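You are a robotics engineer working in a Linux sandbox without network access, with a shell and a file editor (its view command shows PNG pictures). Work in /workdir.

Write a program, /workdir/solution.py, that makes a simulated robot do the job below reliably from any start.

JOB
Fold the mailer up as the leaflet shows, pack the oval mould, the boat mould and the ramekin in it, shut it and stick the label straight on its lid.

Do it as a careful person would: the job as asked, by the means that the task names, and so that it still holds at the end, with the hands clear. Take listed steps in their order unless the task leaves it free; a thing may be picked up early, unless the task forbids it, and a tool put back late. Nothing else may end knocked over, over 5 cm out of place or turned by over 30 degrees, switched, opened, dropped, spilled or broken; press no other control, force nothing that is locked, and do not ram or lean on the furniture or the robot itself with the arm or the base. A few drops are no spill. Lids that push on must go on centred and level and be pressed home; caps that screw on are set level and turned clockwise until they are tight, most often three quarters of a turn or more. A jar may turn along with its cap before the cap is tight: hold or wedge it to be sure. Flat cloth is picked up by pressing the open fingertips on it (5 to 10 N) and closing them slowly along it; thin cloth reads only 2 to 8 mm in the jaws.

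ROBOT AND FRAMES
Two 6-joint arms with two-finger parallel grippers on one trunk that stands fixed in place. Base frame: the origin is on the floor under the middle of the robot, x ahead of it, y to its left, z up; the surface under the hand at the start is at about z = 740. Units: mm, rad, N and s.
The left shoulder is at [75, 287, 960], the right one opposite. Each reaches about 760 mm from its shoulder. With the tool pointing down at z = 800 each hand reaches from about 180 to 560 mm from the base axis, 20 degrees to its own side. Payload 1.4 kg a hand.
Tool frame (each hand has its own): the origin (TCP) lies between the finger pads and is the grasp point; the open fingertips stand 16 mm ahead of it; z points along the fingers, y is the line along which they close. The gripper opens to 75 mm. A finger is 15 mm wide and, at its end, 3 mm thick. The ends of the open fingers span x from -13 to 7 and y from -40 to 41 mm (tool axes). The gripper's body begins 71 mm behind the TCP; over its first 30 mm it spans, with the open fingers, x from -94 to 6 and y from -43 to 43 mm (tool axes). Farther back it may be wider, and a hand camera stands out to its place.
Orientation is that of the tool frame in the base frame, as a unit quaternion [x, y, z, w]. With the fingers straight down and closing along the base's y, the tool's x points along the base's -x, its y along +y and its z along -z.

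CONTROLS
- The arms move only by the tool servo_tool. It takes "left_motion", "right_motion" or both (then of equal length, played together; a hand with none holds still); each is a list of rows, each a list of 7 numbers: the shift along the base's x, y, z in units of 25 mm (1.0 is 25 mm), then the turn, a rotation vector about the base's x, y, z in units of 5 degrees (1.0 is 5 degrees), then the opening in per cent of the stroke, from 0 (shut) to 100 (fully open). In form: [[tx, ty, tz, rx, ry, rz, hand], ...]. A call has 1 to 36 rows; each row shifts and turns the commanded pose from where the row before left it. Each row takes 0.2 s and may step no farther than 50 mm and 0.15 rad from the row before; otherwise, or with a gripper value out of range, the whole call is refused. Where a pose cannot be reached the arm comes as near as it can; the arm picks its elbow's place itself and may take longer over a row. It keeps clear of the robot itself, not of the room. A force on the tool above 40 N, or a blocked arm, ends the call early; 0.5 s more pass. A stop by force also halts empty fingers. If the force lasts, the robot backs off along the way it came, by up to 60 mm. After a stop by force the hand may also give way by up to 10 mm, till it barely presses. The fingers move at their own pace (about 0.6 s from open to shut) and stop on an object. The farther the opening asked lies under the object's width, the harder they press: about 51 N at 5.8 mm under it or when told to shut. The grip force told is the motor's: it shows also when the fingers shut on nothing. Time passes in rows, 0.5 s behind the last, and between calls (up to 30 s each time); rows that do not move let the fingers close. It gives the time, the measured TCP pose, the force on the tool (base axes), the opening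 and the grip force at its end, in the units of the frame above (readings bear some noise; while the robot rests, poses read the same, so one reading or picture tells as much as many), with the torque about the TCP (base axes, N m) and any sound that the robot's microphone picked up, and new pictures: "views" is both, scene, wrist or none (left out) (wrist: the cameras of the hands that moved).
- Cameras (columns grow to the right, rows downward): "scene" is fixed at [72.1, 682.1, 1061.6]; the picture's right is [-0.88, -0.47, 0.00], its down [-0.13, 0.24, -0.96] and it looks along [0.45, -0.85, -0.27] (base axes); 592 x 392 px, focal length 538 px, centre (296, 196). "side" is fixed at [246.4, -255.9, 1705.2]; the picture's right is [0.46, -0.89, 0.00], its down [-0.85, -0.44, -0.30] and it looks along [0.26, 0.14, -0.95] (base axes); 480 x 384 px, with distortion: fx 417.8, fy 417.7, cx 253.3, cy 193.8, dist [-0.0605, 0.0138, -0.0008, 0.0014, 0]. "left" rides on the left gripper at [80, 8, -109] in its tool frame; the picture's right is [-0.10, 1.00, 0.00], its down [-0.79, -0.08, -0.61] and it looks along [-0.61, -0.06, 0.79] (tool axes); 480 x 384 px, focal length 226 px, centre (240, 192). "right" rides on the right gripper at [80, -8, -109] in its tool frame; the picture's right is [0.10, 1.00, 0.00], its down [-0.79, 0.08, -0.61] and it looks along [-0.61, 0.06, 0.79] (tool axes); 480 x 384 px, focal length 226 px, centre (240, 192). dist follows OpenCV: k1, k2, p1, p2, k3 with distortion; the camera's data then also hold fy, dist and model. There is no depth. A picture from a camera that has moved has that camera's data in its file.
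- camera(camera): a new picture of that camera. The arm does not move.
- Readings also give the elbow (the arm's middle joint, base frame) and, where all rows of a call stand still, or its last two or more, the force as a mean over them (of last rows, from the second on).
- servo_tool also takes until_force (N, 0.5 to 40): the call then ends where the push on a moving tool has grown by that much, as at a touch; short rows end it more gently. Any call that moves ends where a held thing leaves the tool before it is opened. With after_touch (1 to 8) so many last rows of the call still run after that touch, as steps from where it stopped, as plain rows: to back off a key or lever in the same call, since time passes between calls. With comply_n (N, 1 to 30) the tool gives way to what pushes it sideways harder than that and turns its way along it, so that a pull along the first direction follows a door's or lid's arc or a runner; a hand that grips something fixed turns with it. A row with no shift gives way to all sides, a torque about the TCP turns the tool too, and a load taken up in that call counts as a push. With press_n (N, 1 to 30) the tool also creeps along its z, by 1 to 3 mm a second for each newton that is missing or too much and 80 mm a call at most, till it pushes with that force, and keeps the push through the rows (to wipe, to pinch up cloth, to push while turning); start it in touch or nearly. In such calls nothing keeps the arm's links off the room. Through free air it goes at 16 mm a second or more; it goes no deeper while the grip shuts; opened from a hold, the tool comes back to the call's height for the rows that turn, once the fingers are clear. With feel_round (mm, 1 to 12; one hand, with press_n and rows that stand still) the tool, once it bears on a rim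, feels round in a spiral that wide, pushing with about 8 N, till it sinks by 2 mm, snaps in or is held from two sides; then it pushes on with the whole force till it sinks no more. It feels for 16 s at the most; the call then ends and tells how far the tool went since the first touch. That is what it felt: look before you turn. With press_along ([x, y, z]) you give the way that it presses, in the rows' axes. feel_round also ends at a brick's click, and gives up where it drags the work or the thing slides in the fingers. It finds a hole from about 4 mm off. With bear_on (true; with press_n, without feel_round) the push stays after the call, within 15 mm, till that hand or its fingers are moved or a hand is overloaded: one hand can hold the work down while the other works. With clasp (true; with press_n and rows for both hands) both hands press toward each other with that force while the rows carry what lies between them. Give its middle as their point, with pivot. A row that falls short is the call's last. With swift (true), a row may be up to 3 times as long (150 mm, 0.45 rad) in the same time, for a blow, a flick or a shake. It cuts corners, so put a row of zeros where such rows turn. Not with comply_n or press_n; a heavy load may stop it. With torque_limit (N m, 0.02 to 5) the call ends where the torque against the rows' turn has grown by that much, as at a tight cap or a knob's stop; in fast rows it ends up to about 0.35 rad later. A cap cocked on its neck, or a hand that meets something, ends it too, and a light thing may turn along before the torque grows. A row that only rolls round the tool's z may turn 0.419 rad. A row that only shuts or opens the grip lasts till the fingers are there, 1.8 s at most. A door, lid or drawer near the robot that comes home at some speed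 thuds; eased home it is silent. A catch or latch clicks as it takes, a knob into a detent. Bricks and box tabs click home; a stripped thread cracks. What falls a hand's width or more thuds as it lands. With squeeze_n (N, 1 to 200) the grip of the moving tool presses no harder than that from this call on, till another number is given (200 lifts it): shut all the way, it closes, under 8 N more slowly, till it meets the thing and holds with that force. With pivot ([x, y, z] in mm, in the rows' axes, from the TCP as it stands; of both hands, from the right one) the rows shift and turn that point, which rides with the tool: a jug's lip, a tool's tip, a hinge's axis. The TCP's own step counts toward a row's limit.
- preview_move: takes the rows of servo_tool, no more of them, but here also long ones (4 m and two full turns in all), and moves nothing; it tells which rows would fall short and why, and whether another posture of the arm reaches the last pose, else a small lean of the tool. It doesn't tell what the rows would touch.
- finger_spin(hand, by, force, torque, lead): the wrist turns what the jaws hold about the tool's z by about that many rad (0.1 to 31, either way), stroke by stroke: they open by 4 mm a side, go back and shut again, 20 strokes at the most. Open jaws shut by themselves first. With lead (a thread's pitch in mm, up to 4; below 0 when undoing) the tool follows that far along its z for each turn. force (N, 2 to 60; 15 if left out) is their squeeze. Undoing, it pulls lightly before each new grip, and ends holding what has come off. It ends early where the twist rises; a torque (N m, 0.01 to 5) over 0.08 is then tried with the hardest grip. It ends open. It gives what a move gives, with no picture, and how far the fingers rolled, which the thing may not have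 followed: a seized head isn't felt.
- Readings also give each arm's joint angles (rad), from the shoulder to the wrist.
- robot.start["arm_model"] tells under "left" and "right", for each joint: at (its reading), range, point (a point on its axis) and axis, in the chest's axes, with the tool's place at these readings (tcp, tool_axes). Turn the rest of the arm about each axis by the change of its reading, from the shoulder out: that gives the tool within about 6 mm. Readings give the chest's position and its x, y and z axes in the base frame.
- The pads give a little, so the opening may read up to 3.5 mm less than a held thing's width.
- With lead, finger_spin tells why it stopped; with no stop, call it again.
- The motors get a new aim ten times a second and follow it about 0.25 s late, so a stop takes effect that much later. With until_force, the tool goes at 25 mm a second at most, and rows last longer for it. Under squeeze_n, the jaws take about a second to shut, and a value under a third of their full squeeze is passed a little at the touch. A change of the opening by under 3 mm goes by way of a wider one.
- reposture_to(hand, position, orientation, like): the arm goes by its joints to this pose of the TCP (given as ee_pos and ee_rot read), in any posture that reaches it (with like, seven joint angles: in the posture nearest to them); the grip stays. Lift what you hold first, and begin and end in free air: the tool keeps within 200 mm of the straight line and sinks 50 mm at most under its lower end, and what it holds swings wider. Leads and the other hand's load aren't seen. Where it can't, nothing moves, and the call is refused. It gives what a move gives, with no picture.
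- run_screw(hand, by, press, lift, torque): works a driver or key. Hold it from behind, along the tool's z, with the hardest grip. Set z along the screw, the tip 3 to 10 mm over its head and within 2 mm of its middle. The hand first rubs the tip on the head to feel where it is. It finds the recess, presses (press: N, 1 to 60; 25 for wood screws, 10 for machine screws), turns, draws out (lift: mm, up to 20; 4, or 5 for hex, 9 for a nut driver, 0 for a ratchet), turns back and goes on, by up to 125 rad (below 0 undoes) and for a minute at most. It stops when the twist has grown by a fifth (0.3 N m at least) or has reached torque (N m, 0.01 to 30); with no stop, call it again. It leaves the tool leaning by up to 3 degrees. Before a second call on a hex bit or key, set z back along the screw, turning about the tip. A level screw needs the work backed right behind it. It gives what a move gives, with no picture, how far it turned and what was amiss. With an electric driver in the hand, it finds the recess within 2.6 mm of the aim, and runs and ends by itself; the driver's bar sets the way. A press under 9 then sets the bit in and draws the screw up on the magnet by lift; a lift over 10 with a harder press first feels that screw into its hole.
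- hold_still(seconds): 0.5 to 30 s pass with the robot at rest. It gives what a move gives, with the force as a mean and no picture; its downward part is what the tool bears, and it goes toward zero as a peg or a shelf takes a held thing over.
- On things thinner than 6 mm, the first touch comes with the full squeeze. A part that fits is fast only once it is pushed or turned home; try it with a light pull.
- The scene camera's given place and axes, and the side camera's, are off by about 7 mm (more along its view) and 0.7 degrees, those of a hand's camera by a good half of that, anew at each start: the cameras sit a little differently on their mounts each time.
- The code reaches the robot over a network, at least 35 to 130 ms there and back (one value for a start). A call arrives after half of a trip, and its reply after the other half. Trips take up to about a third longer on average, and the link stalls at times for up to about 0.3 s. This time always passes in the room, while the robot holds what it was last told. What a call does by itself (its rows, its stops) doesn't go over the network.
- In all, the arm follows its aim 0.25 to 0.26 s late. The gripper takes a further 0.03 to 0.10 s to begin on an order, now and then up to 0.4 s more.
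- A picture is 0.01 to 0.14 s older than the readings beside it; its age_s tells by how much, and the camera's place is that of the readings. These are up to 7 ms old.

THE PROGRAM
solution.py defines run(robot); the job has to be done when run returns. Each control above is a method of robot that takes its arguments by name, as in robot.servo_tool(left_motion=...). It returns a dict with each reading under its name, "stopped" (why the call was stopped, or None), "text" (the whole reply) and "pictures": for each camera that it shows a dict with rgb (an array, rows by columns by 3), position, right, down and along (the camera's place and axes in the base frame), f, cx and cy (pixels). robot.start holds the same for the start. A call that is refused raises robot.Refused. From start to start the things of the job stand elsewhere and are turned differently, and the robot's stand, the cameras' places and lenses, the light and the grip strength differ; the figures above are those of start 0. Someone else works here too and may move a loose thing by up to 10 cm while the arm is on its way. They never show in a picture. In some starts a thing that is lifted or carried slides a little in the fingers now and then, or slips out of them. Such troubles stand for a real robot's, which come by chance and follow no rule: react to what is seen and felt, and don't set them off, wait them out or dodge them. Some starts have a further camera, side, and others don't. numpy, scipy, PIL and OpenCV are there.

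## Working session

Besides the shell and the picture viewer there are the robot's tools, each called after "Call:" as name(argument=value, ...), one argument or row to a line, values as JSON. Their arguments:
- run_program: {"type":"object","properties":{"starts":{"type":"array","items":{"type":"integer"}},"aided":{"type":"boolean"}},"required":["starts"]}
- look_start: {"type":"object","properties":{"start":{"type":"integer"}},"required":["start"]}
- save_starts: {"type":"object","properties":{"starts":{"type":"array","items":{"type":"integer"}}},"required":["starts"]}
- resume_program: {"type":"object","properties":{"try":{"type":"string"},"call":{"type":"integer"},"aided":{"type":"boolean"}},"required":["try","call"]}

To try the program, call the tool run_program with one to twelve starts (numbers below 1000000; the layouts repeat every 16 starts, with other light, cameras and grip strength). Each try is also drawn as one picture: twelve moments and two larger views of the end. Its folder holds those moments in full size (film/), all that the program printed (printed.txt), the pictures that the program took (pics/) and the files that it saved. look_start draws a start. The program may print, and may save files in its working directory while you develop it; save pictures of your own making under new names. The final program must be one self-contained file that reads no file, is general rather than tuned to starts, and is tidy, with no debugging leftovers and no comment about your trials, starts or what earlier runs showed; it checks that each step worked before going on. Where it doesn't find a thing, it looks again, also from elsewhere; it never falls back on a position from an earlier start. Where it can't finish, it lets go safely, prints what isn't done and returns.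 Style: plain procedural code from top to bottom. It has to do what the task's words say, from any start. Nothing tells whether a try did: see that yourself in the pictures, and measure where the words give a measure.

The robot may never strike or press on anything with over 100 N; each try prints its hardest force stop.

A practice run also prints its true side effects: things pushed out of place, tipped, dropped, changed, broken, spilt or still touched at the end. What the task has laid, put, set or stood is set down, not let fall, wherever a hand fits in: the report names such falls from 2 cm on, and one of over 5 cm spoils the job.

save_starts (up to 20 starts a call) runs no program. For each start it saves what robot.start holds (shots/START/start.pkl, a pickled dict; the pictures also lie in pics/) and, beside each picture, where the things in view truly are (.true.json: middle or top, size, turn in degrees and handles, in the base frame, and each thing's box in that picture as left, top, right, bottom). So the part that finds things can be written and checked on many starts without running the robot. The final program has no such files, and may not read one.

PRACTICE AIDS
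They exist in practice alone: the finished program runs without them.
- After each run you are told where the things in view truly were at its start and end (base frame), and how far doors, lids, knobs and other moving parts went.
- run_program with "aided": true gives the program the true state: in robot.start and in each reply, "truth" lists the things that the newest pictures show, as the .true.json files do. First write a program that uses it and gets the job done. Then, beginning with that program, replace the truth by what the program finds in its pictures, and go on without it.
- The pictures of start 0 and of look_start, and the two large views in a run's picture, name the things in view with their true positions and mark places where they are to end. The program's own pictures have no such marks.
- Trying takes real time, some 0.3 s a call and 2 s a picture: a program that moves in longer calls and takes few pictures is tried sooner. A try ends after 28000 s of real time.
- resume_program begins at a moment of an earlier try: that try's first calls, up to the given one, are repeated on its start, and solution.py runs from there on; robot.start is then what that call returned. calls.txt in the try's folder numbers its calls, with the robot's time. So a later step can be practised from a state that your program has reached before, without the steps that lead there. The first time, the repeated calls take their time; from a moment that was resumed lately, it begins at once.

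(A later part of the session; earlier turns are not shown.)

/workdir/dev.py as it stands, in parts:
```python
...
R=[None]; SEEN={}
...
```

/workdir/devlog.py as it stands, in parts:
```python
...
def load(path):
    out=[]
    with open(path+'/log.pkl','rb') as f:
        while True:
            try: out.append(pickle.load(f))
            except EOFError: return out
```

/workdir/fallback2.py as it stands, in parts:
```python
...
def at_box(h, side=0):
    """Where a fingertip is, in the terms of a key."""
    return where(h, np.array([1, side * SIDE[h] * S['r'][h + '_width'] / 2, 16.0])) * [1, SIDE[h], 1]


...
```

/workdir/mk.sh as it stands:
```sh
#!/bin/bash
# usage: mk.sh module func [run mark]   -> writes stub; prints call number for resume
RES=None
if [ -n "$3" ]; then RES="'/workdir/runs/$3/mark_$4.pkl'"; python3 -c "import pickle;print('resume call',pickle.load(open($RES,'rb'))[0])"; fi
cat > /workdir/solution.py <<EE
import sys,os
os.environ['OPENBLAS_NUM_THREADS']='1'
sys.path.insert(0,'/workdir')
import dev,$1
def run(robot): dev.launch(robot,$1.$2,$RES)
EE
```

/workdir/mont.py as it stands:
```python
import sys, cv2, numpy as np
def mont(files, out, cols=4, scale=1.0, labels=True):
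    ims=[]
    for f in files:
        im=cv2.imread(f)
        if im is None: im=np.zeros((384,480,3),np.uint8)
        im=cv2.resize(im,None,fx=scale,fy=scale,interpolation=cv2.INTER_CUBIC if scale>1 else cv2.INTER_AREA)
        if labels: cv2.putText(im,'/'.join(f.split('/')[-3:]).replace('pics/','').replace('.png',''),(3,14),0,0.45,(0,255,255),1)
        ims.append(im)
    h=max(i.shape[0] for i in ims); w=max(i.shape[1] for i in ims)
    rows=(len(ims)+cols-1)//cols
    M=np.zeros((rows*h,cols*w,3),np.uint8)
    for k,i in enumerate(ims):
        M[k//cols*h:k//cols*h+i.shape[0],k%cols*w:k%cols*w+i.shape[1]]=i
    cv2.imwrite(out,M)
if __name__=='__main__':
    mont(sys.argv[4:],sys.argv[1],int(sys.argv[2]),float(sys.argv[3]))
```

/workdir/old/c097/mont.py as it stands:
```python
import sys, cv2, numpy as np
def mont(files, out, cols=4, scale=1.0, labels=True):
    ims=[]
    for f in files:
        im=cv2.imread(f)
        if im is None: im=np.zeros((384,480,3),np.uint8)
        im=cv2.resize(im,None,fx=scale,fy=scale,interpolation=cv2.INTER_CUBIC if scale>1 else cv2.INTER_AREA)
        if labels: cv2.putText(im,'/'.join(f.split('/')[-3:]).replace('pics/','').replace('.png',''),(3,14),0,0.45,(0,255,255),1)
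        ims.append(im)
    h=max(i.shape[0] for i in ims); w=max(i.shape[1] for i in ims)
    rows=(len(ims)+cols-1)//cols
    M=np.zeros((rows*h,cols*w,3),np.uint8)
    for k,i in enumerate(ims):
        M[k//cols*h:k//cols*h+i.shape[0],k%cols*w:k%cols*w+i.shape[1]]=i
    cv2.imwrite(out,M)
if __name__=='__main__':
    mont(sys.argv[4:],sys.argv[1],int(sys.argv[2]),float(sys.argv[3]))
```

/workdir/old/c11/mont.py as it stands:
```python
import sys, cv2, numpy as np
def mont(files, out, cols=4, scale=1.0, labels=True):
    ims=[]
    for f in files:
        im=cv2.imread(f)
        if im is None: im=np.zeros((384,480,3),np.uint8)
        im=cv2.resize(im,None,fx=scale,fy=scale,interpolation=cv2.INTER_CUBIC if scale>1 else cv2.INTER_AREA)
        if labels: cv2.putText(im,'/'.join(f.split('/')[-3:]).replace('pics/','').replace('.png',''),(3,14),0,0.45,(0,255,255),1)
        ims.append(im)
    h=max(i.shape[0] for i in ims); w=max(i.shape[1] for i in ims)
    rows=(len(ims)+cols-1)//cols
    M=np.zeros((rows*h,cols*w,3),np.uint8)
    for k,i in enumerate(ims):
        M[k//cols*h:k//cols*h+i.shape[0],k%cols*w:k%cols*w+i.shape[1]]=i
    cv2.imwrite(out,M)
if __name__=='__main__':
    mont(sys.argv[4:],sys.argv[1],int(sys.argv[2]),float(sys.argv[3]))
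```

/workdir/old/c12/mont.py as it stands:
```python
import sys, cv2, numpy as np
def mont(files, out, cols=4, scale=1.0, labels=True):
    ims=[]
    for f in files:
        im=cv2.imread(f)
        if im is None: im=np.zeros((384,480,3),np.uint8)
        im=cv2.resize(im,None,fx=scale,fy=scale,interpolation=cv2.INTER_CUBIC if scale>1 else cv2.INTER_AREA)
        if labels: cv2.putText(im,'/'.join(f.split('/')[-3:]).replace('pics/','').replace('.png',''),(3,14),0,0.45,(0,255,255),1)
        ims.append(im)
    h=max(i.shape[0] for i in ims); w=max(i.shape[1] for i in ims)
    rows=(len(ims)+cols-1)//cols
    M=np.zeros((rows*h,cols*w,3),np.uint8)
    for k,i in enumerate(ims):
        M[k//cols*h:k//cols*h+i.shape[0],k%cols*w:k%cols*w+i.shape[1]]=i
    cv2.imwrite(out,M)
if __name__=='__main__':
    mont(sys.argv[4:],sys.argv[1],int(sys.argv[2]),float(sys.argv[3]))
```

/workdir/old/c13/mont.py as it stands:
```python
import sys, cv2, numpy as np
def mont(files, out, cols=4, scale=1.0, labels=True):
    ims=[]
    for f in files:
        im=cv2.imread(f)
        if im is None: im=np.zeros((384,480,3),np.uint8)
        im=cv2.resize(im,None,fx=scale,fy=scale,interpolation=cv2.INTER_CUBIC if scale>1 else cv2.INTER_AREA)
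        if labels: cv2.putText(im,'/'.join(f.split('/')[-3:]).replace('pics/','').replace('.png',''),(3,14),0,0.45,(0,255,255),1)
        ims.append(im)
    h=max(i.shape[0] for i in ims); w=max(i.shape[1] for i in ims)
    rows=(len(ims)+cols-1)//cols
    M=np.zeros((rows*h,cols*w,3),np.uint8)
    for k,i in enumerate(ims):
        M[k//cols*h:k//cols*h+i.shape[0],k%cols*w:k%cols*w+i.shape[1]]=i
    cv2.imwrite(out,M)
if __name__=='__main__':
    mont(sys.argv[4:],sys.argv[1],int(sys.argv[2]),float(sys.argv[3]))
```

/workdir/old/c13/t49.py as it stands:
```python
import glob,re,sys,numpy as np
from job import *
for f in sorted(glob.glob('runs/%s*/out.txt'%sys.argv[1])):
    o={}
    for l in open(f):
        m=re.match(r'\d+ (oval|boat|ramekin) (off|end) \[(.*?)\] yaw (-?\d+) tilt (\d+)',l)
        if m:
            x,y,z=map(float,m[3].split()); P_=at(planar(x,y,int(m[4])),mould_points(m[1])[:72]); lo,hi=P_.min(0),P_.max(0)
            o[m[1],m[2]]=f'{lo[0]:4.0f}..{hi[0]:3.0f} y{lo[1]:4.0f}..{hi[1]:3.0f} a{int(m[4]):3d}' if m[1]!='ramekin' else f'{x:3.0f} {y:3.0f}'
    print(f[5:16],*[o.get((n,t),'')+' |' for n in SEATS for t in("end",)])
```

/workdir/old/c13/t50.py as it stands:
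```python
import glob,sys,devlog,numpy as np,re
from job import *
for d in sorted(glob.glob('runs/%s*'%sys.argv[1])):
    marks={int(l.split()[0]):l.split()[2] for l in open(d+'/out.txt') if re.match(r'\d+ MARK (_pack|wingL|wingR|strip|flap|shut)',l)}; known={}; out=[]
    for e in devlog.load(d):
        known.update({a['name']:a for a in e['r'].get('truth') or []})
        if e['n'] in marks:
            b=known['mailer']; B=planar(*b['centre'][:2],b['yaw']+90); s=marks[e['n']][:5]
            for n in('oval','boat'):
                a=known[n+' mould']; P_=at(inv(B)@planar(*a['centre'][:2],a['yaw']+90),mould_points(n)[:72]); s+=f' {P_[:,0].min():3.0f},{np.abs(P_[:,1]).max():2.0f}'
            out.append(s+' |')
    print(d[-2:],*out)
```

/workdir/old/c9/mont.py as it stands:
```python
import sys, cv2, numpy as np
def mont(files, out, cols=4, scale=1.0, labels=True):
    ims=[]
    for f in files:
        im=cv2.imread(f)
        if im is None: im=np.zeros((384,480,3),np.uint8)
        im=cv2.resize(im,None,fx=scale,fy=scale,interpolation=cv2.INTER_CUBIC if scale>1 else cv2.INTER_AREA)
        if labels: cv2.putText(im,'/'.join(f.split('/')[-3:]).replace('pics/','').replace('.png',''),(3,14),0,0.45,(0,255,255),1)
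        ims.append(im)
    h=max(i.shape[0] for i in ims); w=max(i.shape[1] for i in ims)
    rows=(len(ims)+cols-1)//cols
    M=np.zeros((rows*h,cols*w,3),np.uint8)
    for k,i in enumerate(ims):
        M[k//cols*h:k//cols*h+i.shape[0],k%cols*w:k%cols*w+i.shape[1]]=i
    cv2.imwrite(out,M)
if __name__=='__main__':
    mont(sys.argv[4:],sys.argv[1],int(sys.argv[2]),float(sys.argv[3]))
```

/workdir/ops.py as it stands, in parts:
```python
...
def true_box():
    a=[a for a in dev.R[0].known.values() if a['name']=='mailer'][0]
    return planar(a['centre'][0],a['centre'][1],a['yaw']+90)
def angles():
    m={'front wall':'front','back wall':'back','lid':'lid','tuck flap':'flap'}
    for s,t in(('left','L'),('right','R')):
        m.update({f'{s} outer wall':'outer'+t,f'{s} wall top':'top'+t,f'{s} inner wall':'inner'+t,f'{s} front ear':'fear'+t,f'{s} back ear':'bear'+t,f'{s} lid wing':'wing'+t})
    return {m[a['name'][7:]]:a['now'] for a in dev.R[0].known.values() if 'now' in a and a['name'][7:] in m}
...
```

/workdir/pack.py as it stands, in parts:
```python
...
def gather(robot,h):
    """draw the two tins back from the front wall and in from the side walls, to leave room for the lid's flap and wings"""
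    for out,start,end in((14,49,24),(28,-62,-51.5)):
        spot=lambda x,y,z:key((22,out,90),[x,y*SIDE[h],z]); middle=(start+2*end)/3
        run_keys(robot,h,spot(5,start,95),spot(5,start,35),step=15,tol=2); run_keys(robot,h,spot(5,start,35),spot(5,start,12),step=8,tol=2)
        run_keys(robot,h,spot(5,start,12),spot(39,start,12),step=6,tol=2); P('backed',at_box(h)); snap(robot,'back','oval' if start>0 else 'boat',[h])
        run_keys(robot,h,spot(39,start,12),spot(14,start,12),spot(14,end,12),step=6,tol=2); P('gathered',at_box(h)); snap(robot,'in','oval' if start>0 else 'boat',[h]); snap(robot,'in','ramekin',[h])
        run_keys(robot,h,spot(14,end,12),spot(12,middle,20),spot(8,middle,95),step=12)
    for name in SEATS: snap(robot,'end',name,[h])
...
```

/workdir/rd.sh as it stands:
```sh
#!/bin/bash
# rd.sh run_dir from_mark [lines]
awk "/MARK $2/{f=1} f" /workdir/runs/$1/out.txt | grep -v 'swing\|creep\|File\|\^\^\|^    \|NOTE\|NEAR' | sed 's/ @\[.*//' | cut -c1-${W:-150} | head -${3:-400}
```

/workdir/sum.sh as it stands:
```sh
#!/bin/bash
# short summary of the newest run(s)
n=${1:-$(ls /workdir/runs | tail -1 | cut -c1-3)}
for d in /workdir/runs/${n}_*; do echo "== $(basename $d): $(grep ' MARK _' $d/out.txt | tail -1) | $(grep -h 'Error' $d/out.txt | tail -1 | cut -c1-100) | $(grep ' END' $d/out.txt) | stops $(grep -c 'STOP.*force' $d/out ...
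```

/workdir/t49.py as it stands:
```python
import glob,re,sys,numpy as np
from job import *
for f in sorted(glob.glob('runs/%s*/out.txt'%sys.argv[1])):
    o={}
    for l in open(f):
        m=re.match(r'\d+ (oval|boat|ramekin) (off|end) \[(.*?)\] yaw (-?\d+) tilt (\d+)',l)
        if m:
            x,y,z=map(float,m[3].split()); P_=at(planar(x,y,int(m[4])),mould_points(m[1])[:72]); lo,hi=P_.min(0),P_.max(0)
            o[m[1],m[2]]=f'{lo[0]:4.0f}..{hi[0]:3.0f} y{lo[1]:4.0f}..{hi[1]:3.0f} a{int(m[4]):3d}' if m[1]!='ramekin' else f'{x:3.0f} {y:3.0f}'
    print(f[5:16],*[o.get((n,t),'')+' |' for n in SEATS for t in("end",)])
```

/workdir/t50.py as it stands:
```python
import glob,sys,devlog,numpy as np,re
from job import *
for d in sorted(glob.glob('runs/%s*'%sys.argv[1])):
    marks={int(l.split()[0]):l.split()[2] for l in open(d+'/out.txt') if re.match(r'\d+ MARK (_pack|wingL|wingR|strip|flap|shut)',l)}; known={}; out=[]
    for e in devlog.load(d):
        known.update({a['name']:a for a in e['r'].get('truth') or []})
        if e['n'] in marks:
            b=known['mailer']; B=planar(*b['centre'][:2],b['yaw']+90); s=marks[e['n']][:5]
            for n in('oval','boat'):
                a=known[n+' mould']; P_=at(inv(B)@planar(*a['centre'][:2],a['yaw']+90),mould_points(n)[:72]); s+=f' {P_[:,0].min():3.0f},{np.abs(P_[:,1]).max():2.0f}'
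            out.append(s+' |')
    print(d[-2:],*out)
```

```bash
cd /workdir; ./sum.sh 114 2>&1 | cut -c1-260; python3 t49.py 114; python3 t50.py 114; grep -h " proud " runs/114_start*/out.txt | cut -c1-110
```

```text
== 114_start101: 714 MARK _stick_label |  | 716 END real 1345 cpu 40 sim 1242.3 | stops 0 notes 0
== 114_start104: 724 MARK _stick_label |  | 726 END real 1334 cpu 40 sim 1233.7 | stops 0 notes 4
== 114_start105: 727 MARK _stick_label |  | 729 END real 1406 cpu 45 sim 1334.0 | stops 0 notes 0
== 114_start106: 663 MARK _stick_label |  | 665 END real 1263 cpu 36 sim 1167.3 | stops 0 notes 0
== 114_start107: 667 MARK _stick_label |  | 669 END real 1240 cpu 37 sim 1146.5 | stops 0 notes 0
== 114_start108: 763 MARK _stick_label |  | 765 END real 1392 cpu 41 sim 1288.7 | stops 0 notes 4
== 114_start109: 673 MARK _stick_label |  | 675 END real 1312 cpu 36 sim 1210.8 | stops 0 notes 4
== 114_start92: 751 MARK _stick_label |  | 753 END real 1388 cpu 42 sim 1299.0 | stops 0 notes 4
== 114_start93: 671 MARK _stick_label |  | 673 END real 1278 cpu 39 sim 1183.4 | stops 0 notes 0
== 114_start96: 690 MARK _stick_label |  | 692 END real 1285 cpu 40 sim 1191.1 | stops 0 notes 8
114_start10  -31.. 50 y  17.. 72 a  9 |  -49.. 32 y -62..-26 a -9 |  16  -7 |
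114_start10  -34.. 46 y  17.. 72 a 12 |  -35.. 46 y -65..-31 a -1 |  15  -7 |
114_start10  -34.. 47 y  13.. 67 a  6 |  -35.. 46 y -71..-35 a -9 |  14 -12 |
114_start10  -35.. 46 y  13.. 68 a  8 |  -30.. 49 y -71..-30 a-18 |  16 -10 |
114_start10  -31.. 49 y  17.. 72 a  7 |  -34.. 47 y -67..-30 a-12 |  16  -7 |
114_start10  -33.. 47 y  17.. 71 a  8 |  -40.. 42 y -65..-29 a -8 |  15  -7 |
114_start10  -35.. 45 y  14.. 68 a  9 |  -39.. 41 y -68..-30 a-12 |  14 -10 |
114_start92  -34.. 46 y  16.. 70 a  6 |  -39.. 43 y -66..-30 a -8 |  15  -8 |
114_start93  -34.. 47 y  14.. 68 a  9 |  -41.. 39 y -68..-30 a-13 |  16 -10 |
114_start96  -34.. 47 y  15.. 69 a  5 |  -37.. 42 y -68..-28 a-16 |  16  -9 |
01 _pack -31,72 -49,62 | wingL -31,72 -50,61 | wingR -31,72 -49,62 | strip -31,73 -49,63 | flap -31,73 -49,63 | shut -30,73 -45,64 |
04 _pack -34,72 -36,65 | wingL -34,73 -36,64 | wingR -37,74 -40,65 | strip -36,73 -39,66 | flap -37,74 -40,66 | shut -37,74 -39,65 |
05 _pack -34,67 -35,71 | wingL -35,68 -38,71 | wingR -36,67 -38,71 | strip -36,67 -38,71 | flap -37,67 -38,71 | shut -36,67 -38,71 |
06 _pack -35,68 -30,71 | wingL -35,68 -30,72 | wingR -36,69 -30,72 | strip -36,69 -31,72 | flap -36,69 -31,73 | shut -36,68 -30,72 |
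07 _pack -31,72 -34,67 | wingL -31,73 -32,66 | wingR -32,72 -33,67 | strip -33,72 -32,67 | flap -33,72 -32,68 | shut -33,72 -32,68 |
08 _pack -33,71 -40,65 | wingL -35,71 -43,64 | wingR -37,72 -44,64 | strip -37,72 -43,64 | flap -37,71 -44,65 | shut -37,72 -43,65 |
09 _pack -35,68 -39,68 | wingL -37,69 -41,68 | wingR -38,69 -43,67 | strip -39,69 -43,68 | flap -38,69 -44,68 | shut -39,69 -43,67 |
92 _pack -34,70 -39,66 | wingL -37,70 -40,66 | wingR -39,69 -41,66 | strip -38,70 -40,67 | flap -38,70 -41,66 | shut -38,70 -41,67 |
93 _pack -34,68 -41,68 | wingL -34,68 -41,68 | wingR -37,68 -43,68 | strip -36,67 -43,69 | flap -36,68 -43,69 | shut -37,69 -43,68 |
96 _pack -34,69 -37,68 | wingL -36,69 -39,69 | wingR -39,68 -42,70 | strip -39,69 -42,70 | flap -39,69 -42,69 | shut -39,69 -42,70 |
654 proud [-30.7   0.7  63.1] lid=91.4 flap=88.1 Rinner=86 Rtop=93 @[389.0, -34.0, 741.0] 5 t0
674 proud [-29.3  -0.1  62.4] lid=91.4 flap=88.1 Rinner=86 Rtop=94 @[402.0, -31.0, 741.0] 1 t0
675 proud [-30.1  -0.4  62. ] lid=91.5 flap=88.0 Rinner=86 Rtop=93 @[398.0, -41.0, 741.0] 0 t0
612 proud [-31.9   0.1  61.3] lid=91.4 flap=88.1  @[396.0, 5.0, 741.0] -1 t0
615 proud [-29.9   0.1  61.1] lid=91.4 flap=88.1  @[390.0, 8.0, 741.0] 2 t0
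700 proud [-33.1  -0.3  62.8] lid=91.4 flap=88.1 Rinner=86 @[386.0, -7.0, 741.0] -1 t0
622 proud [-30.3   1.   60.2] lid=91.4 flap=88.1 Rinner=86 Rtop=93 @[382.0, 18.0, 741.0] 2 t0
693 proud [-30.4  -2.7  62.4] lid=91.4 flap=88.1 Rinner=86 flap=88 lid=91 @[390.0, -4.0, 741.0] 2 t0
615 proud [-30.9   0.5  61. ] lid=91.4 flap=88.1 Rinner=86 Rtop=93 @[393.0, 21.0, 741.0] -1 t0
637 proud [-30.7  -0.7  62. ] lid=91.4 flap=88.1 Rinner=86 Rtop=93 @[392.0, 0.0, 741.0] 2 t0
```

```bash
cd /workdir && sed -i 's/(28,-62,-51.5)/(28,-62,-53)/' pack.py && W=170 ./rd.sh 114_start92 label 22; cat t11.py; python3 t11.py 114_start92 right 722 753 lid flap | cut -c1-200; grep -h NOTE runs/114_start*/out.txt | cut -c1-120 | awk 'NR%4==1'
```

```text
711 MARK label
715 obs left 0.58 moved [-1.8  4.1] 0.3 err [-0.2  2.8] 0.6  outerR~79
723 over [  6.4 -18.2  94. ] yaw 0 40 [810.0, 858.0] tip [-19.9 -17.9 114.9] [ 38.2 132.8 138.4] [388.  -6.]
726 trim [ 3.3 -0.8] 0.12500974559686048
732 laid [  3.4 -17.1  68. ] yaw 0 0 [801.0, 816.0] tip [-29.3 -15.5  73.5] [ 35.3  41.7 166.3] [388.  -6.]
740 out [  2.4 -17.1  59. ] yaw 0 3 [797.0, 801.0] tip [-52.6 -14.7  71.4] [ 24.  -20.5  60.2] [387.  -6.]
750 end [  1.7 -17.   60. ] yaw 1 1 [799.0, 801.0] tip [ -70.3 -234.1  194.1] [ 36.   41.9 163.1] [378.  -4.]
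751 label [-9.1  2.1] -0.6620252961379851
751 MARK _stick_label
751 REPORT The mailer is folded, packed, shut and labelled.
753 MARK end
753 END real 1388 cpu 42 sim 1299.0
import devlog,sys,numpy as np,dev
np.set_printoptions(precision=1,suppress=True,linewidth=200)
L=devlog.load('runs/'+sys.argv[1]); h=sys.argv[2]; names=sys.argv[5:]
for e in L[int(sys.argv[3]):int(sys.argv[4])+1]:
    r=e['r']; t={dev.short(a['name']):a.get('now',a.get('centre')) for a in r.get('truth') or []}
    print(e['n'],e['name'][:5],len(e['kw'].get(h+'_motion',[])),r.get(h+'_ee_pos'),r.get(h+'_ft_force'),r.get(h+'_width'),r.get(h+'_grip_force'),(r.get('stopped') or '')[:40],*[f'{n}={t[n]}' for n in names if n in t])
722 servo 3 [362.8, -18.6, 864.7] [2.3, 5.5, -1.1] 0.2 47.9  lid=88.8 flap=90.3
723 servo 3 [362.8, -17.2, 867.4] [0.8, 0.4, -2.0] 0.2 48.5  lid=88.8 flap=90.3
724 servo 0 [362.8, -17.0, 867.7] [1.2, 0.0, -2.6] 0.2 48.0  lid=88.8 flap=90.3
725 hold_ 0 [362.8, -16.9, 867.8] [0.6, 0.5, -3.2] 0.2 49.1  lid=88.8 flap=90.3
726 camer 0 None None None None  lid=88.8 flap=90.3
727 servo 2 [363.5, -15.4, 864.5] [-2.0, -7.3, 1.6] 0.2 48.5  lid=88.8 flap=90.3
728 servo 3 [365.7, -17.1, 864.4] [-1.2, 0.6, 1.6] 0.2 48.4  lid=88.8 flap=90.3
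729 servo 3 [364.7, -19.0, 861.9] [-0.9, 0.6, 1.8] 0.2 48.2  lid=88.8 flap=90.3
730 servo 3 [365.4, -18.3, 864.8] [-2.3, -7.8, 0.4] 0.2 48.8  lid=88.8 flap=90.3
731 servo 3 [365.1, -19.3, 861.5] [0.6, 8.2, -1.9] 0.2 48.6  lid=88.8 flap=90.3
732 servo 13 [353.1, -15.9, 824.2] [0.0, -1.9, 4.0] 0.2 48.3  lid=88.9 flap=90.2
733 servo 0 [352.9, -16.0, 823.5] [1.4, -0.6, 3.2] 0.2 48.4  lid=89.7 flap=89.6
734 servo 0 [352.8, -16.0, 823.4] [1.6, -1.6, 3.6] 0.2 48.4  lid=89.8 flap=89.5
735 servo 0 [352.8, -16.0, 823.4] [1.1, -1.0, 3.7] 0.2 48.2  lid=89.8 flap=89.5
736 servo 0 [352.8, -16.0, 823.4] [0.9, -1.6, 4.1] 0.2 48.5  lid=89.8 flap=89.5
737 servo 0 [352.8, -16.0, 823.4] [0.6, -2.1, 3.7] 0.2 48.1  lid=89.8 flap=89.5
738 servo 0 [353.0, -16.0, 822.7] [1.3, -1.4, 3.3] 0.2 48.2  lid=90.4 flap=89.0
739 servo 1 [356.9, -15.9, 827.8] [-0.2, -1.7, 0.8] 8.4 0.0  lid=91.6 flap=87.8
740 servo 13 [329.9, -16.0, 823.9] [1.6, 4.6, -2.3] 8.4 0.2  lid=91.6 flap=87.8
741 servo 0 [329.6, -16.0, 824.1] [2.9, 4.2, -2.5] 8.4 0.1  lid=89.7 flap=89.6
742 servo 5 [320.5, -47.3, 865.8] [0.0, 6.2, -2.1] 8.4 0.1  lid=89.7 flap=89.6
743 servo 15 [326.6, -245.4, 948.2] [3.0, 1.2, 1.2] 8.4 0.1  lid=89.7 flap=89.6
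744 servo 0 [326.4, -245.6, 948.1] [3.6, 0.9, 0.4] 8.4 0.0  lid=89.7 flap=89.6
745 servo 0 [326.3, -245.6, 948.0] [3.3, 0.8, 1.2] 8.4 0.1  lid=91.3 flap=88.1
746 servo 0 [326.2, -245.7, 947.9] [3.4, 0.9, 1.5] 8.4 0.2  lid=91.4 flap=88.1
747 servo 0 [326.1, -245.8, 947.8] [2.5, 0.5, 0.8] 8.4 0.1  lid=91.4 flap=88.1
748 servo 0 [326.0, -245.8, 947.7] [2.8, 0.3, 0.1] 8.4 0.1  lid=89.7 flap=89.6
749 hold_ 0 [326.0, -245.9, 947.7] [2.7, 1.7, 1.8] 8.4 0.0  lid=89.7 flap=89.6
750 camer 0 None None None None  lid=89.7 flap=89.6
751 servo 0 [325.9, -245.9, 947.6] [3.5, 0.8, 0.8] 8.4 0.1  lid=89.7 flap=89.6
752 servo 0 [325.8, -246.0, 947.5] [2.1, 1.4, 1.9] 8.4 0.0 
753 servo 3 [325.8, -244.6, 940.4] [-3.1, -1.6, -0.7] 8.4 0.0 
308 NOTE left row 16 (row 16: the arm would meet the robot's body; short by 27.0 mm and 0.087 rad)
383 NOTE right row 16 (row 16: the arm would meet the robot's body; short by 23.0 mm and 0.087 rad)
274 NOTE left row 16 (row 16: the arm would meet the robot's body; short by 7.0 mm and 0.017 rad)
391 NOTE right row 16 (row 16: the arm would meet the robot's body; short by 14.0 mm and 0.052 rad)
302 NOTE left row 16 (row 16: the arm would meet the robot's body; short by 15.0 mm and 0.052 rad)
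353 NOTE right row 16 (row 16: the arm would meet the robot's body; short by 13.0 mm and 0.052 rad)
```

```bash
cd /workdir && python3 - <<'E'
def d(run,a,b):
    L=[l.split() for l in open(f'runs/{run}/calls.txt') if l[0].isdigit()]
    print(run,' '.join(f"{L[i][0]}{L[i][3][0]}:{float(L[i][1])-float(L[i-1][1]):.1f}" for i in range(a,b)))
d('111_start101',255,296)
import pickle
n=pickle.load(open('runs/114_start101/mark_raisedL.pkl','rb'))[0]; print(n)
d('114_start101',n-50,n+12)
E
head -5 runs/111_start101/calls.txt; python3 mont.py m.png 3 0.9 runs/111_start101/pics/305_left.png runs/111_start101/pics/315_left.png runs/111_start101/pics/326_left.png runs/111_start101/film/10_578s.png runs/111_start101/film/11_657s.png
```

```text
111_start101 256s:3.4 257s:1.2 258s:1.2 259s:1.2 260s:2.5 261s:0.9 262s:2.0 263h:1.0 264c:0.1 265s:2.0 266s:3.2 267s:4.0 268s:2.0 269s:2.8 270s:2.2 271s:1.8 272h:1.1 273c:0.0 274s:2.2 275s:3.9 276s:3.6 277s:2.7 278s:4.8 279s:2.1 280s:2.3 281s:1.8 282h:1.1 283c:0.1 284s:1.7 285s:4.7 286s:4.2 287s:4.6 288s:2.8 289s:2.2 290s:1.2 291s:1.4 292s:1.2 293s:0.8 294s:0.8 295s:1.3 296s:1.0
266
114_start101 217s:4.1 218s:1.4 219s:1.8 220h:1.0 221c:0.1 222s:1.7 223s:3.2 224s:4.1 225s:2.1 226s:2.9 227s:2.4 228s:1.8 229h:1.1 230c:0.0 231s:1.9 232s:2.4 233s:2.4 234s:0.8 235s:1.8 236h:1.1 237c:0.1 238s:1.7 239s:3.4 240s:2.7 241s:1.2 242s:0.8 243s:2.0 244h:1.0 245c:0.1 246s:1.9 247s:3.2 248s:1.2 249s:4.1 250s:2.1 251s:2.8 252s:2.2 253s:2.0 254h:1.1 255c:0.1 256s:2.6 257s:3.9 258s:3.6 259s:2.7 260s:4.6 261s:2.2 262s:2.2 263s:1.8 264h:1.1 265c:0.1 266s:1.7 267s:4.7 268s:4.2 269s:4.6 270s:2.8 271s:3.0 272s:1.0 273s:1.0 274s:1.0 275s:1.0 276s:1.8 277s:4.7 278s:2.0
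1 2.6 s servo_tool
2 3.7 s hold_still
3 3.8 s camera
4 5.2 s hold_still
5 5.3 s camera
```

View /workdir/m.png

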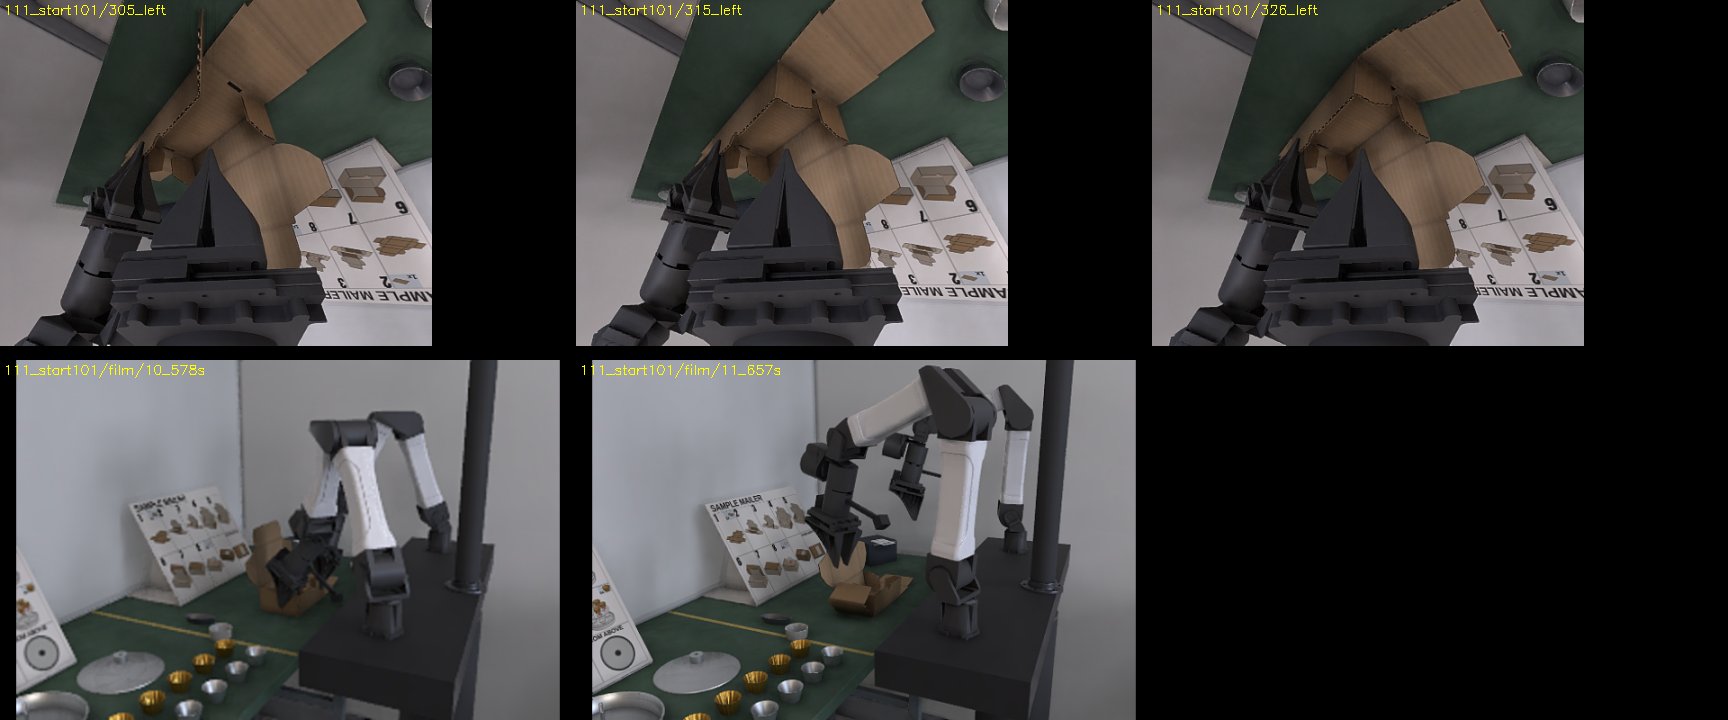

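```bash
cd /workdir && cat > x6.py <<'E'
from job import *
def run(robot):
    r=robot.start
    print({k:r[k] for k in r if k.startswith(('left_','right_')) and 'elbow' not in k})
    for c in('scene','left','right','side'):
        try: robot.camera(camera=c)
        except Exception as e: print(e)
    print(angles(),[a for a in dev.R[0].known.values() if a['name']=='mailer'])
    S['box']=true_box(); print(at_box(L,-1),at_box(L,1),at_box(R))
E
./mk.sh x6 run; python3 - <<'E'
import cv2,numpy as np
ims=[cv2.resize(cv2.imread(f'/workdir/runs/111_start101/pics/{n}_left.png')[0:220,130:440],None,fx=2.5,fy=2.5,interpolation=cv2.INTER_CUBIC) for n in(315,326)]
cv2.imwrite('/workdir/m.png',np.hstack(ims))
E
```

```text
(no output)
```

View /workdir/m.png

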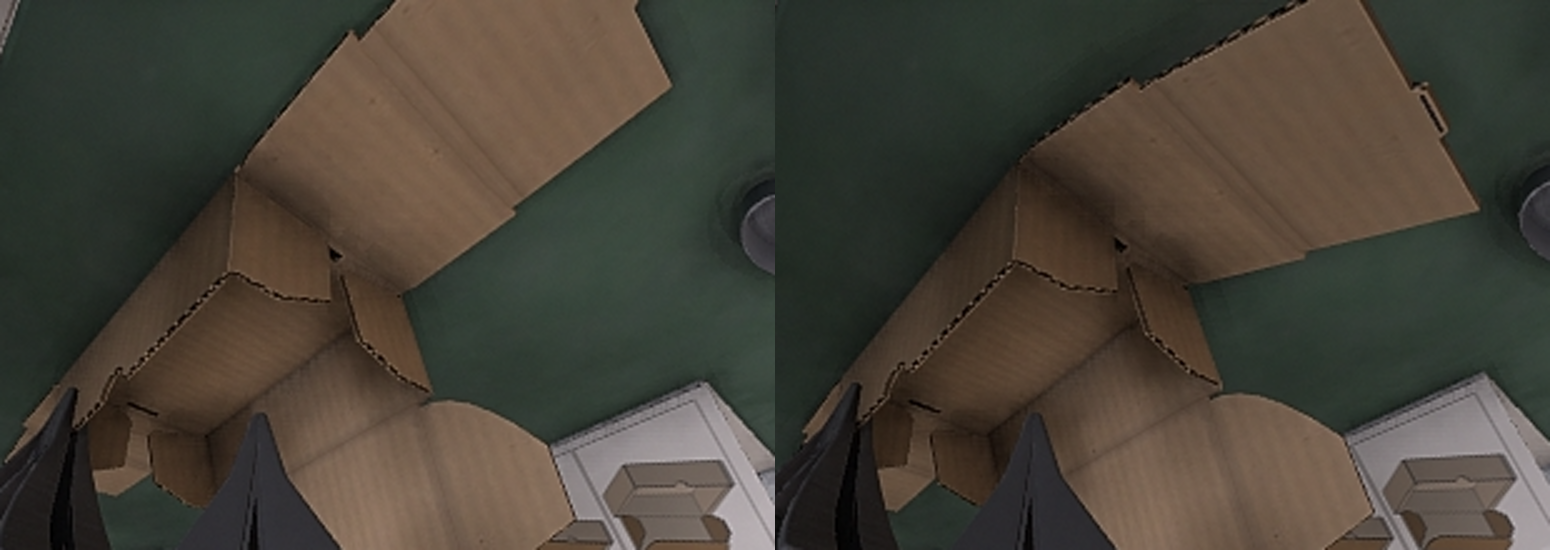

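Call:
resume_program(
  try="111_start101",
  call=287,
  aided=true,
)

```text
start 101: the program ran to its end; ended at 521 s after 4 calls; force stops 1, the hardest at 40 N; side effects: sb box front is still touched; sb box left inner is still touched; picture: runs/115_start101/film.png
truly, at the start (base frame, mm): mailer middle [389.0, -88.0, 741.0], turned -85.0 degrees; oval mould middle [327.0, -413.0, 749.0], turned -169.0 degrees; mailer inside top [393.0, -88.0, 743.0], turned -85.0 degrees; boat mould middle [542.0, 178.0, 748.0], turned 101.0 degrees; ramekin middle [571.0, 95.0, 751.0], turned 87.0 degrees; label middle [509.0, -400.0, 815.0], turned -118.0 degrees; plain silver cup middle [318.0, 375.0, 753.0], turned -141.0 degrees; plain silver cup middle [318.0, 450.0, 753.0], turned -154.0 degrees; fluted gold cup middle [394.0, 375.0, 753.0], turned -141.0 degrees; fluted gold cup middle [394.0, 450.0, 753.0], turned -154.0 degrees; plain silver cup middle [318.0, 300.0, 753.0], turned -128.0 degrees; plain silver cup middle [318.0, 525.0, 753.0], turned -167.0 degrees; fluted gold cup middle [394.0, 300.0, 753.0], turned -128.0 degrees; fluted gold cup middle [394.0, 525.0, 753.0], turned -167.0 degrees; mailer right front ear middle [319.0, -202.0, 741.0], turned to -0.0 degrees (shut 90.0, open 0.0); mailer front wall middle [309.0, -95.0, 741.0], turned to 0.0 degrees (shut 90.0, open 0.0)
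truly, at the end (base frame, mm): mailer middle [389.0, -39.0, 742.0], turned -91.0 degrees; oval mould middle [327.0, -413.0, 749.0], turned -169.0 degrees; mailer inside top [393.0, -39.0, 743.0], turned -91.0 degrees; boat mould middle [542.0, 178.0, 748.0], turned 101.0 degrees; ramekin middle [453.0, 225.0, 751.0], turned 1.0 degrees; label middle [509.0, -400.0, 815.0], turned -118.0 degrees; mailer left wall top middle [391.0, 46.0, 801.0], turned to 66.2 degrees (shut 90.0, open 0.0); mailer left inner wall middle [391.0, 15.0, 801.0], turned to 27.0 degrees (shut 90.0, open 0.0); mailer right front ear middle [356.0, -124.0, 771.0], turned to 87.0 degrees (shut 90.0, open 0.0); mailer left front ear middle [360.0, 47.0, 771.0], turned to 89.7 degrees (shut 90.0, open 0.0); mailer left outer wall middle [391.0, 49.0, 771.0], turned to 90.2 degrees (shut 90.0, open 0.0); mailer front wall middle [336.0, -37.0, 770.0], turned to 86.0 degrees (shut 90.0, open 0.0); mailer left back ear middle [427.0, 43.0, 773.0], turned to 95.0 degrees (shut 90.0, open 0.0); mailer right outer wall middle [386.0, -156.0, 745.0], turned to 6.4 degrees (shut 90.0, open 0.0); mailer right back ear middle [423.0, -125.0, 774.0], turned to 89.9 degrees (shut 90.0, open 0.0); mailer left lid wing middle [466.0, 58.0, 847.0], turned to 0.1 degrees (shut 90.0, open 0.0)
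truly, parts that move: mailer right front ear turns from 90 (shut) to 0 (open) degrees: -0 at the start, -75.6 to 164.5 on the way, 87 at the end; mailer front wall turns from 90 (shut) to 0 (open) degrees: 0 at the start, 0 to 160.5 on the way, 86 at the end; mailer left inner wall turns from 90 (shut) to 0 (open) degrees: -0 at the start, -0.1 to 27 on the way, 27 at the end; mailer right wall top turns from 90 (shut) to 0 (open) degrees: -0 at the start, -0 to 1.2 on the way, 1.1 at the end; mailer right outer wall turns from 90 (shut) to 0 (open) degrees: -0 at the start, -0 to 18.5 on the way, 6.4 at the end; mailer left wall top turns from 90 (shut) to 0 (open) degrees: -0 at the start, -0 to 66.2 on the way, 66.2 at the end; mailer right inner wall turns from 90 (shut) to 0 (open) degrees: -0 at the start, -0.1 to 0.5 on the way, 0.5 at the end; mailer left front ear turns from 90 (shut) to 0 (open) degrees: -0 at the start, -75.6 to 164.6 on the way, 89.7 at the end
```

```bash
cd /workdir; cat runs/115_start101/out.txt | cut -c1-900; ls runs/115_start101/pics | tail -8; grep -h -E "^[0-9]+ (side|over) \[" runs/11[04]_start*/out.txt | grep -E "inner|top" | sed 's/back~[0-9.]* lid~[-0-9.]* //; s/@.*//' | grep over | grep "39\." | cut -d']' -f2- | awk '{printf "%s;",$0} NR%2==0{print ""}' | cut -c1-150
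```

```text
0 {'left_ee_pos': [375.1, 35.3, 815.2], 'left_ee_rot': [-0.009, 0.94, -0.009, 0.341], 'left_ft_force': [0.3, 0.2, 4.9], 'left_moment': [-0.1, 0.1, 0.01], 'left_width': 63.6, 'left_grip_force': 0.1, 'left_joint angles': [0.826, 0.428, 0.0, 2.098, 0.094, 2.053, 0.714], 'right_ee_pos': [333.5, -88.4, 785.6], 'right_ee_rot': [0.686, -0.658, -0.192, -0.245], 'right_ft_force': [-2.7, -2.4, 1.8], 'right_moment': [0.17, -0.16, 0.06], 'right_width': 2.3, 'right_grip_force': 54.2, 'right_joint angles': [0.518, 0.353, 0.0, 2.337, 0.051, 1.066, -0.99]}
4 {'topL': 66.1, 'innerL': 27.0, 'fearR': 87.0, 'fearL': 89.7, 'outerL': 90.2, 'front': 86.0, 'bearL': 95.0, 'outerR': 6.4, 'bearR': 89.9, 'wingL': 0.1} [{'name': 'mailer', 'centre': [389.0, -39.0, 742.0], 'size': [176.0, 103.0, 3.0], 'yaw': -91.0, 'tilt': 0, 'foot_top_z': [740.0, 743.0]}]
4 [-5.7 41.5 62.3] [ -7.4 105.1  60.9] [-52.1  41.5  33.1]
4 MARK end
4 END real 2 cpu 1 sim None
333_scene.json
333_scene.png
334_left.json
334_left.png
335_right.json
335_right.png
336_side.json
336_side.png
 [-6.9 37.9 63. ] Lfear=89 Linner=11 Louter=90 Ltop=86 ; [-7.5 38.2 62.3] Rinner=11 Router=90 Rtop=86 ;
 [-6.  39.1 62.9] Lfear=89 Linner=12 Louter=88 Ltop=85 ; [-6.3 37.8 61.9] Rfear=89 Rinner=11 Router=88 Rtop=89 ;
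 [-7.5 37.9 60.9] Lfear=89 Linner=12 Louter=87 Ltop=87 ; [-6.6 36.2 62.9] Rinner=12 Router=90 Rtop=82 ;
 [-6.8 35.1 62.2] Linner=12 Louter=87 Ltop=88 ; [-6.7 38.1 61. ] Rfear=89 Rinner=12 Router=87 Rtop=89 front=86 ;
 [-7.2 34.7 68.4] Linner=12 Louter=89 Ltop=79 ; [-5.7 35.8 63.1] Rinner=11 Router=90 Rtop=86 ;
 [-6.6 37.8 61.5] Linner=12 Louter=86 Ltop=88 ; [-7.6 35.4 66.1] Rfear=89 Rinner=12 Router=89 Rtop=79 ;
 [-6.  37.1 63.6] Linner=12 Louter=89 Ltop=84 ; [-9.7 40.7 59.2] Rfear=89 Rinner=11 Router=90 Rtop=89 ;
 [-6.5 36.  62.5] Linner=12 Louter=89 Ltop=87 ; [-7.5 38.6 61.9] Rfear=89 Rinner=12 Router=89 Rtop=87 ;
 [-8.3 37.5 61.4] Lfear=89 Linner=11 Louter=88 Ltop=86 ; [-8.  38.7 60.5] Rinner=11 Router=88 Rtop=89 ;
 [-8.7 33.1 64.3] Linner=11 Louter=89 Ltop=82 ; [-8.8 38.2 60.4] Rinner=11 Router=89 Rtop=87 ;
 [-6.8 38.  62.4] Linner=11 Louter=90 Ltop=86 ; [-7.1 35.9 63. ] Rinner=11 Router=89 Rtop=87 ;
 [-6.3 37.3 62.4] Lfear=89 Linner=12 Louter=90 Ltop=84 ; [-8.8 38.1 61.3] Rinner=12 Router=89 Rtop=86 ;
 [-6.3 38.3 62.8] Linner=12 Louter=88 Ltop=85 ; [-10.4  37.5  59.2] Rfear=89 Rinner=11 Router=89 Rtop=88 ;
 [-6.7 38.2 60.6] Lfear=90 Linner=12 Louter=90 Ltop=85 ; [-6.1 36.7 61.4] Rinner=12 Router=90 Rtop=86 ;
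 [-7.2 35.6 62.8] Lfear=89 Linner=12 Louter=88 Ltop=85 ; [-9.6 39.3 61.7] Rfear=90 Rinner=11 Router=90 Rtop=85 ;
 [-8.  37.1 61.4] Linner=12 Louter=89 Ltop=87 ; [-6.7 38.7 62. ] Rinner=12 Router=90 Rtop=87 ;
 [-6.3 38.7 61.2] Linner=12 Louter=90 Ltop=84 ; [-7.1 37.4 62.6] Rfear=89 Rinner=12 Router=87 Rtop=86 ;
 [-7.9 39.3 60.2] Linner=11 Louter=88 Ltop=90 ; [-6.7 39.4 59.4] Rinner=11 Router=90 Rtop=89 ;
 [-8.1 38.2 59.9] Lfear=89 Linner=11 Louter=88 Ltop=88 ; [-6.3 36.9 62. ] Rfear=89 Rinner=12 Router=89 Rtop=84 front=87 ;
 [-8.6 36.6 61.6] Linner=11 Louter=90 Ltop=87 ; [-5.8 38.2 61.9] Rfear=90 Rinner=11 Router=90 Rtop=86 ;
 [-8.3 38.6 61.3] Lfear=90 Linner=12 Louter=90 Ltop=86 ; [-5.7 37.5 63.6] Rfear=89 Rinner=12 Router=88 Rtop=82 ;
 [-6.7 36.7 61.3] Lfear=90 Linner=11 Louter=90 Ltop=87 ; [-7.9 38.4 60.5] Rinner=12 Router=89 Rtop=88 ;
```

```bash
cd /workdir && python3 - <<'E'
def d(run,a,b):
    L=[l.split() for l in open(f'runs/{run}/calls.txt') if l[0].isdigit()]
    print(run,' '.join(f"{L[i][0]+L[i][3][0]+':' if L[i][3][0]!='s' or i%10==9 else ''}{float(L[i][1])-float(L[i-1][1]):.1f}" for i in range(a,b)))
import pickle
n=pickle.load(open('runs/114_start101/mark_front.pkl','rb'))[0]; print(n)
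d('111_start101',125,250)
d('114_start101',n-15,n+105)
E
W=130 ./rd.sh 114_start101 front 30; for d in runs/11[04]_start*; do echo $(grep -B9 "MARK back" $d/out.txt | grep -E " more " | tail -1 | cut -d' ' -f3-7) $(grep -B2 "MARK back" $d/out.txt | grep -oE "back[=~][0-9.]+") '|' $(grep -E "^[0-9]+ (lid|off|rolled) " $d/out.txt | head -12| grep -oE "back=[0-9]+\.[0-9]" | cut -c6-); done
```

```text
136
111_start101 1.2 1.2 1.1 1.1 130s:1.2 1.2 1.2 1.2 1.2 4.6 1.6 2.0 138h:1.1 139c:0.0 140s:2.1 2.8 2.5 2.0 4.0 7.9 1.0 2.4 1.7 1.2 150s:5.0 2.6 2.4 1.8 154h:1.1 155c:0.1 1.8 3.4 1.3 1.2 160s:1.2 1.2 2.4 3.4 1.2 2.2 2.0 167h:1.1 168c:0.1 1.8 170s:4.1 1.2 1.2 3.0 2.4 2.2 1.8 177h:1.1 178c:0.1 1.7 180s:4.0 1.2 1.2 4.7 2.2 3.2 2.4 1.8 188h:1.1 189c:0.1 190s:1.9 4.1 0.8 1.8 194h:1.1 195c:0.1 1.9 3.4 1.2 1.3 200s:2.8 1.2 2.4 2.2 1.8 205h:1.1 206c:0.0 1.8 4.0 3.0 210s:1.2 2.0 212h:1.1 213c:0.0 2.2 4.0 1.2 1.2 4.7 2.2 220s:3.2 2.4 1.8 223h:1.1 224c:0.1 2.0 3.5 1.2 1.1 2.8 230s:4.0 1.2 1.8 233h:1.1 234c:0.1 1.7 3.2 1.2 1.2 1.2 240s:1.2 4.0 2.3 2.7 2.5 1.9 246h:1.1 247c:0.0 1.8 2.5 250s:2.4
114_start101 1.3 1.1 1.2 1.2 1.2 4.6 1.6 2.0 130h:1.1 131c:0.1 1.9 2.9 1.2 2.4 2.0 4.0 7.9 1.0 140s:2.4 1.6 1.1 1.0 1.4 1.2 1.2 1.2 1.2 1.3 150s:1.1 1.2 1.3 1.1 5.3 2.6 2.4 1.8 158h:1.1 159c:0.1 160s:1.9 3.4 1.3 1.2 2.8 3.2 1.2 2.3 2.0 169h:1.0 170c:0.1 1.8 4.1 3.2 2.4 2.2 1.8 177h:1.1 178c:0.0 1.8 180s:4.1 1.2 1.2 4.6 2.0 3.3 2.4 1.8 188h:1.1 189c:0.0 190s:1.8 4.2 0.8 1.7 194h:1.1 195c:0.2 1.7 4.0 3.3 1.4 200s:2.0 201h:1.1 202c:0.1 1.9 4.0 1.2 4.7 2.2 3.2 2.4 210s:2.0 211h:1.1 212c:0.1 2.0 3.5 1.2 2.9 4.1 1.4 1.8 220h:1.0 221c:0.1 1.7 3.2 4.1 2.1 2.9 2.4 1.8 229h:1.1 230c:0.0 1.9 2.4 2.4 0.8 1.8 236h:1.1 237c:0.1 1.7 3.4 240s:2.7 1.2
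136 MARK front
137 by [224.8  79.7  48. ] Louter=-0
139 lid [-55.8  43.3 123.5] Ltop=2 front=86 lid=7
141 (array([10. , 36. , 47.7]), array([0., 0., 0.])) [ 1.2 38.3 52.1] Lbear=-5 back=138
142 (array([10. , 36. , 47.7]), array([ 0.8,  0. , -1.3])) [ 1.7 38.3 48.2] Lbear=-6
143 (array([10. , 36. , 47.7]), array([ 1.4,  0. , -1.6])) [11.1 38.1 46.3] lid=3
144 (array([18.3, 35.2, 39. ]), array([ 1.3,  0. , -1.3])) [15.7 37.2 40.9] Lbear=-4 Rbear=-4
145 more 139 r 54 N 6 [5.6, 0.2, 11.9] Lbear=-9 Rbear=-9 back=142
146 more 141 r 53 N 6 [6.5, 1.1, 8.5] Lbear=-15 Rbear=-15 back=144
147 more 142 r 54 N 9 [5.8, 2.5, 10.3] Lbear=-19 Rbear=-19 back=146
148 more 144 r 55 N 12 [7.1, 1.9, 13.1] Lbear=-24 Rbear=-24 back=148
149 more 145 r 55 N 15 [5.7, 0.9, 14.4] Lbear=-29 Rbear=-29 back=149
150 more 149 r 56 N 18 [6.8, 2.2, 16.4] Lbear=-34 Rbear=-34 lid=0
151 more 148 r 55 N 18 [3.3, 0.6, 17.3] Lbear=-41 Rbear=-41 back=152 lid=-3
152 more 150 r 56 N 21 [-0.6, -1.9, 14.4] Lbear=-48 Rbear=-48 back=154 front=81
153 more 158 r 56 N 24 [3.4, 0.4, 27.0] Rbear=-66 back=160 front=80 lid=-15
154 back Lbear=-34 lid=-1
155 off Rbear=-34
159 obs right 0.77 moved [-2.2 -6.8] -0.6 err [-2.  -3.2] -0.2  back=91
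160 MARK back
160 MARK _fold_walls
164 grip [-53.3  45.9  30.4] 2.0 back=93 front=86
170 obs left 0.76 moved [1.5 4.4] -0.2 err [-1.5  1.8] 0.7  front=88 back=88
173 lid [ 49.7  47.7 129.6] 2.0 front=86.1 back=91.6 lid=-0.1 
178 obs right 0.79 moved [-0.3 -4.8] 0.0 err [-1.8 -3. ] 0.7 
182 at [88.8 88.2 21. ] 
183 ear 90 [18.3 90.8 24.7] [23.4 91.7 30.7] Rbear=78
184 ear 165 [39.3 53.5 24.9] [45.2 59.2 28.1] Rbear=172
185 off front~86.4 back~93.0 lid=-0.8 Rbear=114
189 obs right 0.73 moved [1.9 0.1] 0.4 err [-2.9 -3.8] 0.1  bearR=89
160 r 56 N 24 back=91 | 92.9 92.7 90.9
161 r 57 N 21 back=95 back=92 | 89.4 90.6 88.8
159 r 53 N 21 back=92 | 91.6 92.7 90.5
160 r 54 N 18 back=90 | 91.6 92.7 89.5
163 r 55 N 24 back=94 back=90 | 91.7 92.7 89.4
158 r 56 N 24 back=90 | 89.8 91.2 88.0
159 r 54 N 21 back=91 | 89.2 92.7 89.0
161 r 55 N 24 back=92 | 92.2 92.7 90.6
156 r 48 N 24 back=94 | 93.3 92.7 91.3
158 r 56 N 24 back=91 | 93.2 92.7 90.1
163 r 59 N 24 back=94 back=90 | 89.9 90.2 89.2
164 r 59 N 24 back=94 back=91 | 89.8 90.0 88.6
158 r 56 N 24 back=91 | 91.6 92.7 89.5
159 r 55 N 24 back=94 | 94.1 92.7 91.1
158 r 55 N 21 back=92 | 93.1 92.7 90.3
160 r 58 N 24 back=92 back=89 | 88.8 90.0 87.8
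159 r 57 N 24 back=92 back=89 | 88.2 89.6 88.2
160 r 54 N 24 back=90 | 91.7 92.7 90.0
159 r 54 N 24 back=91 | 92.2 92.7 90.2
157 r 54 N 21 back=92 | 93.7 92.7 91.5
160 r 55 N 24 back=92 | 92.1 92.7 91.3
160 r 56 N 24 back=91 | 90.1 92.7 89.5
```

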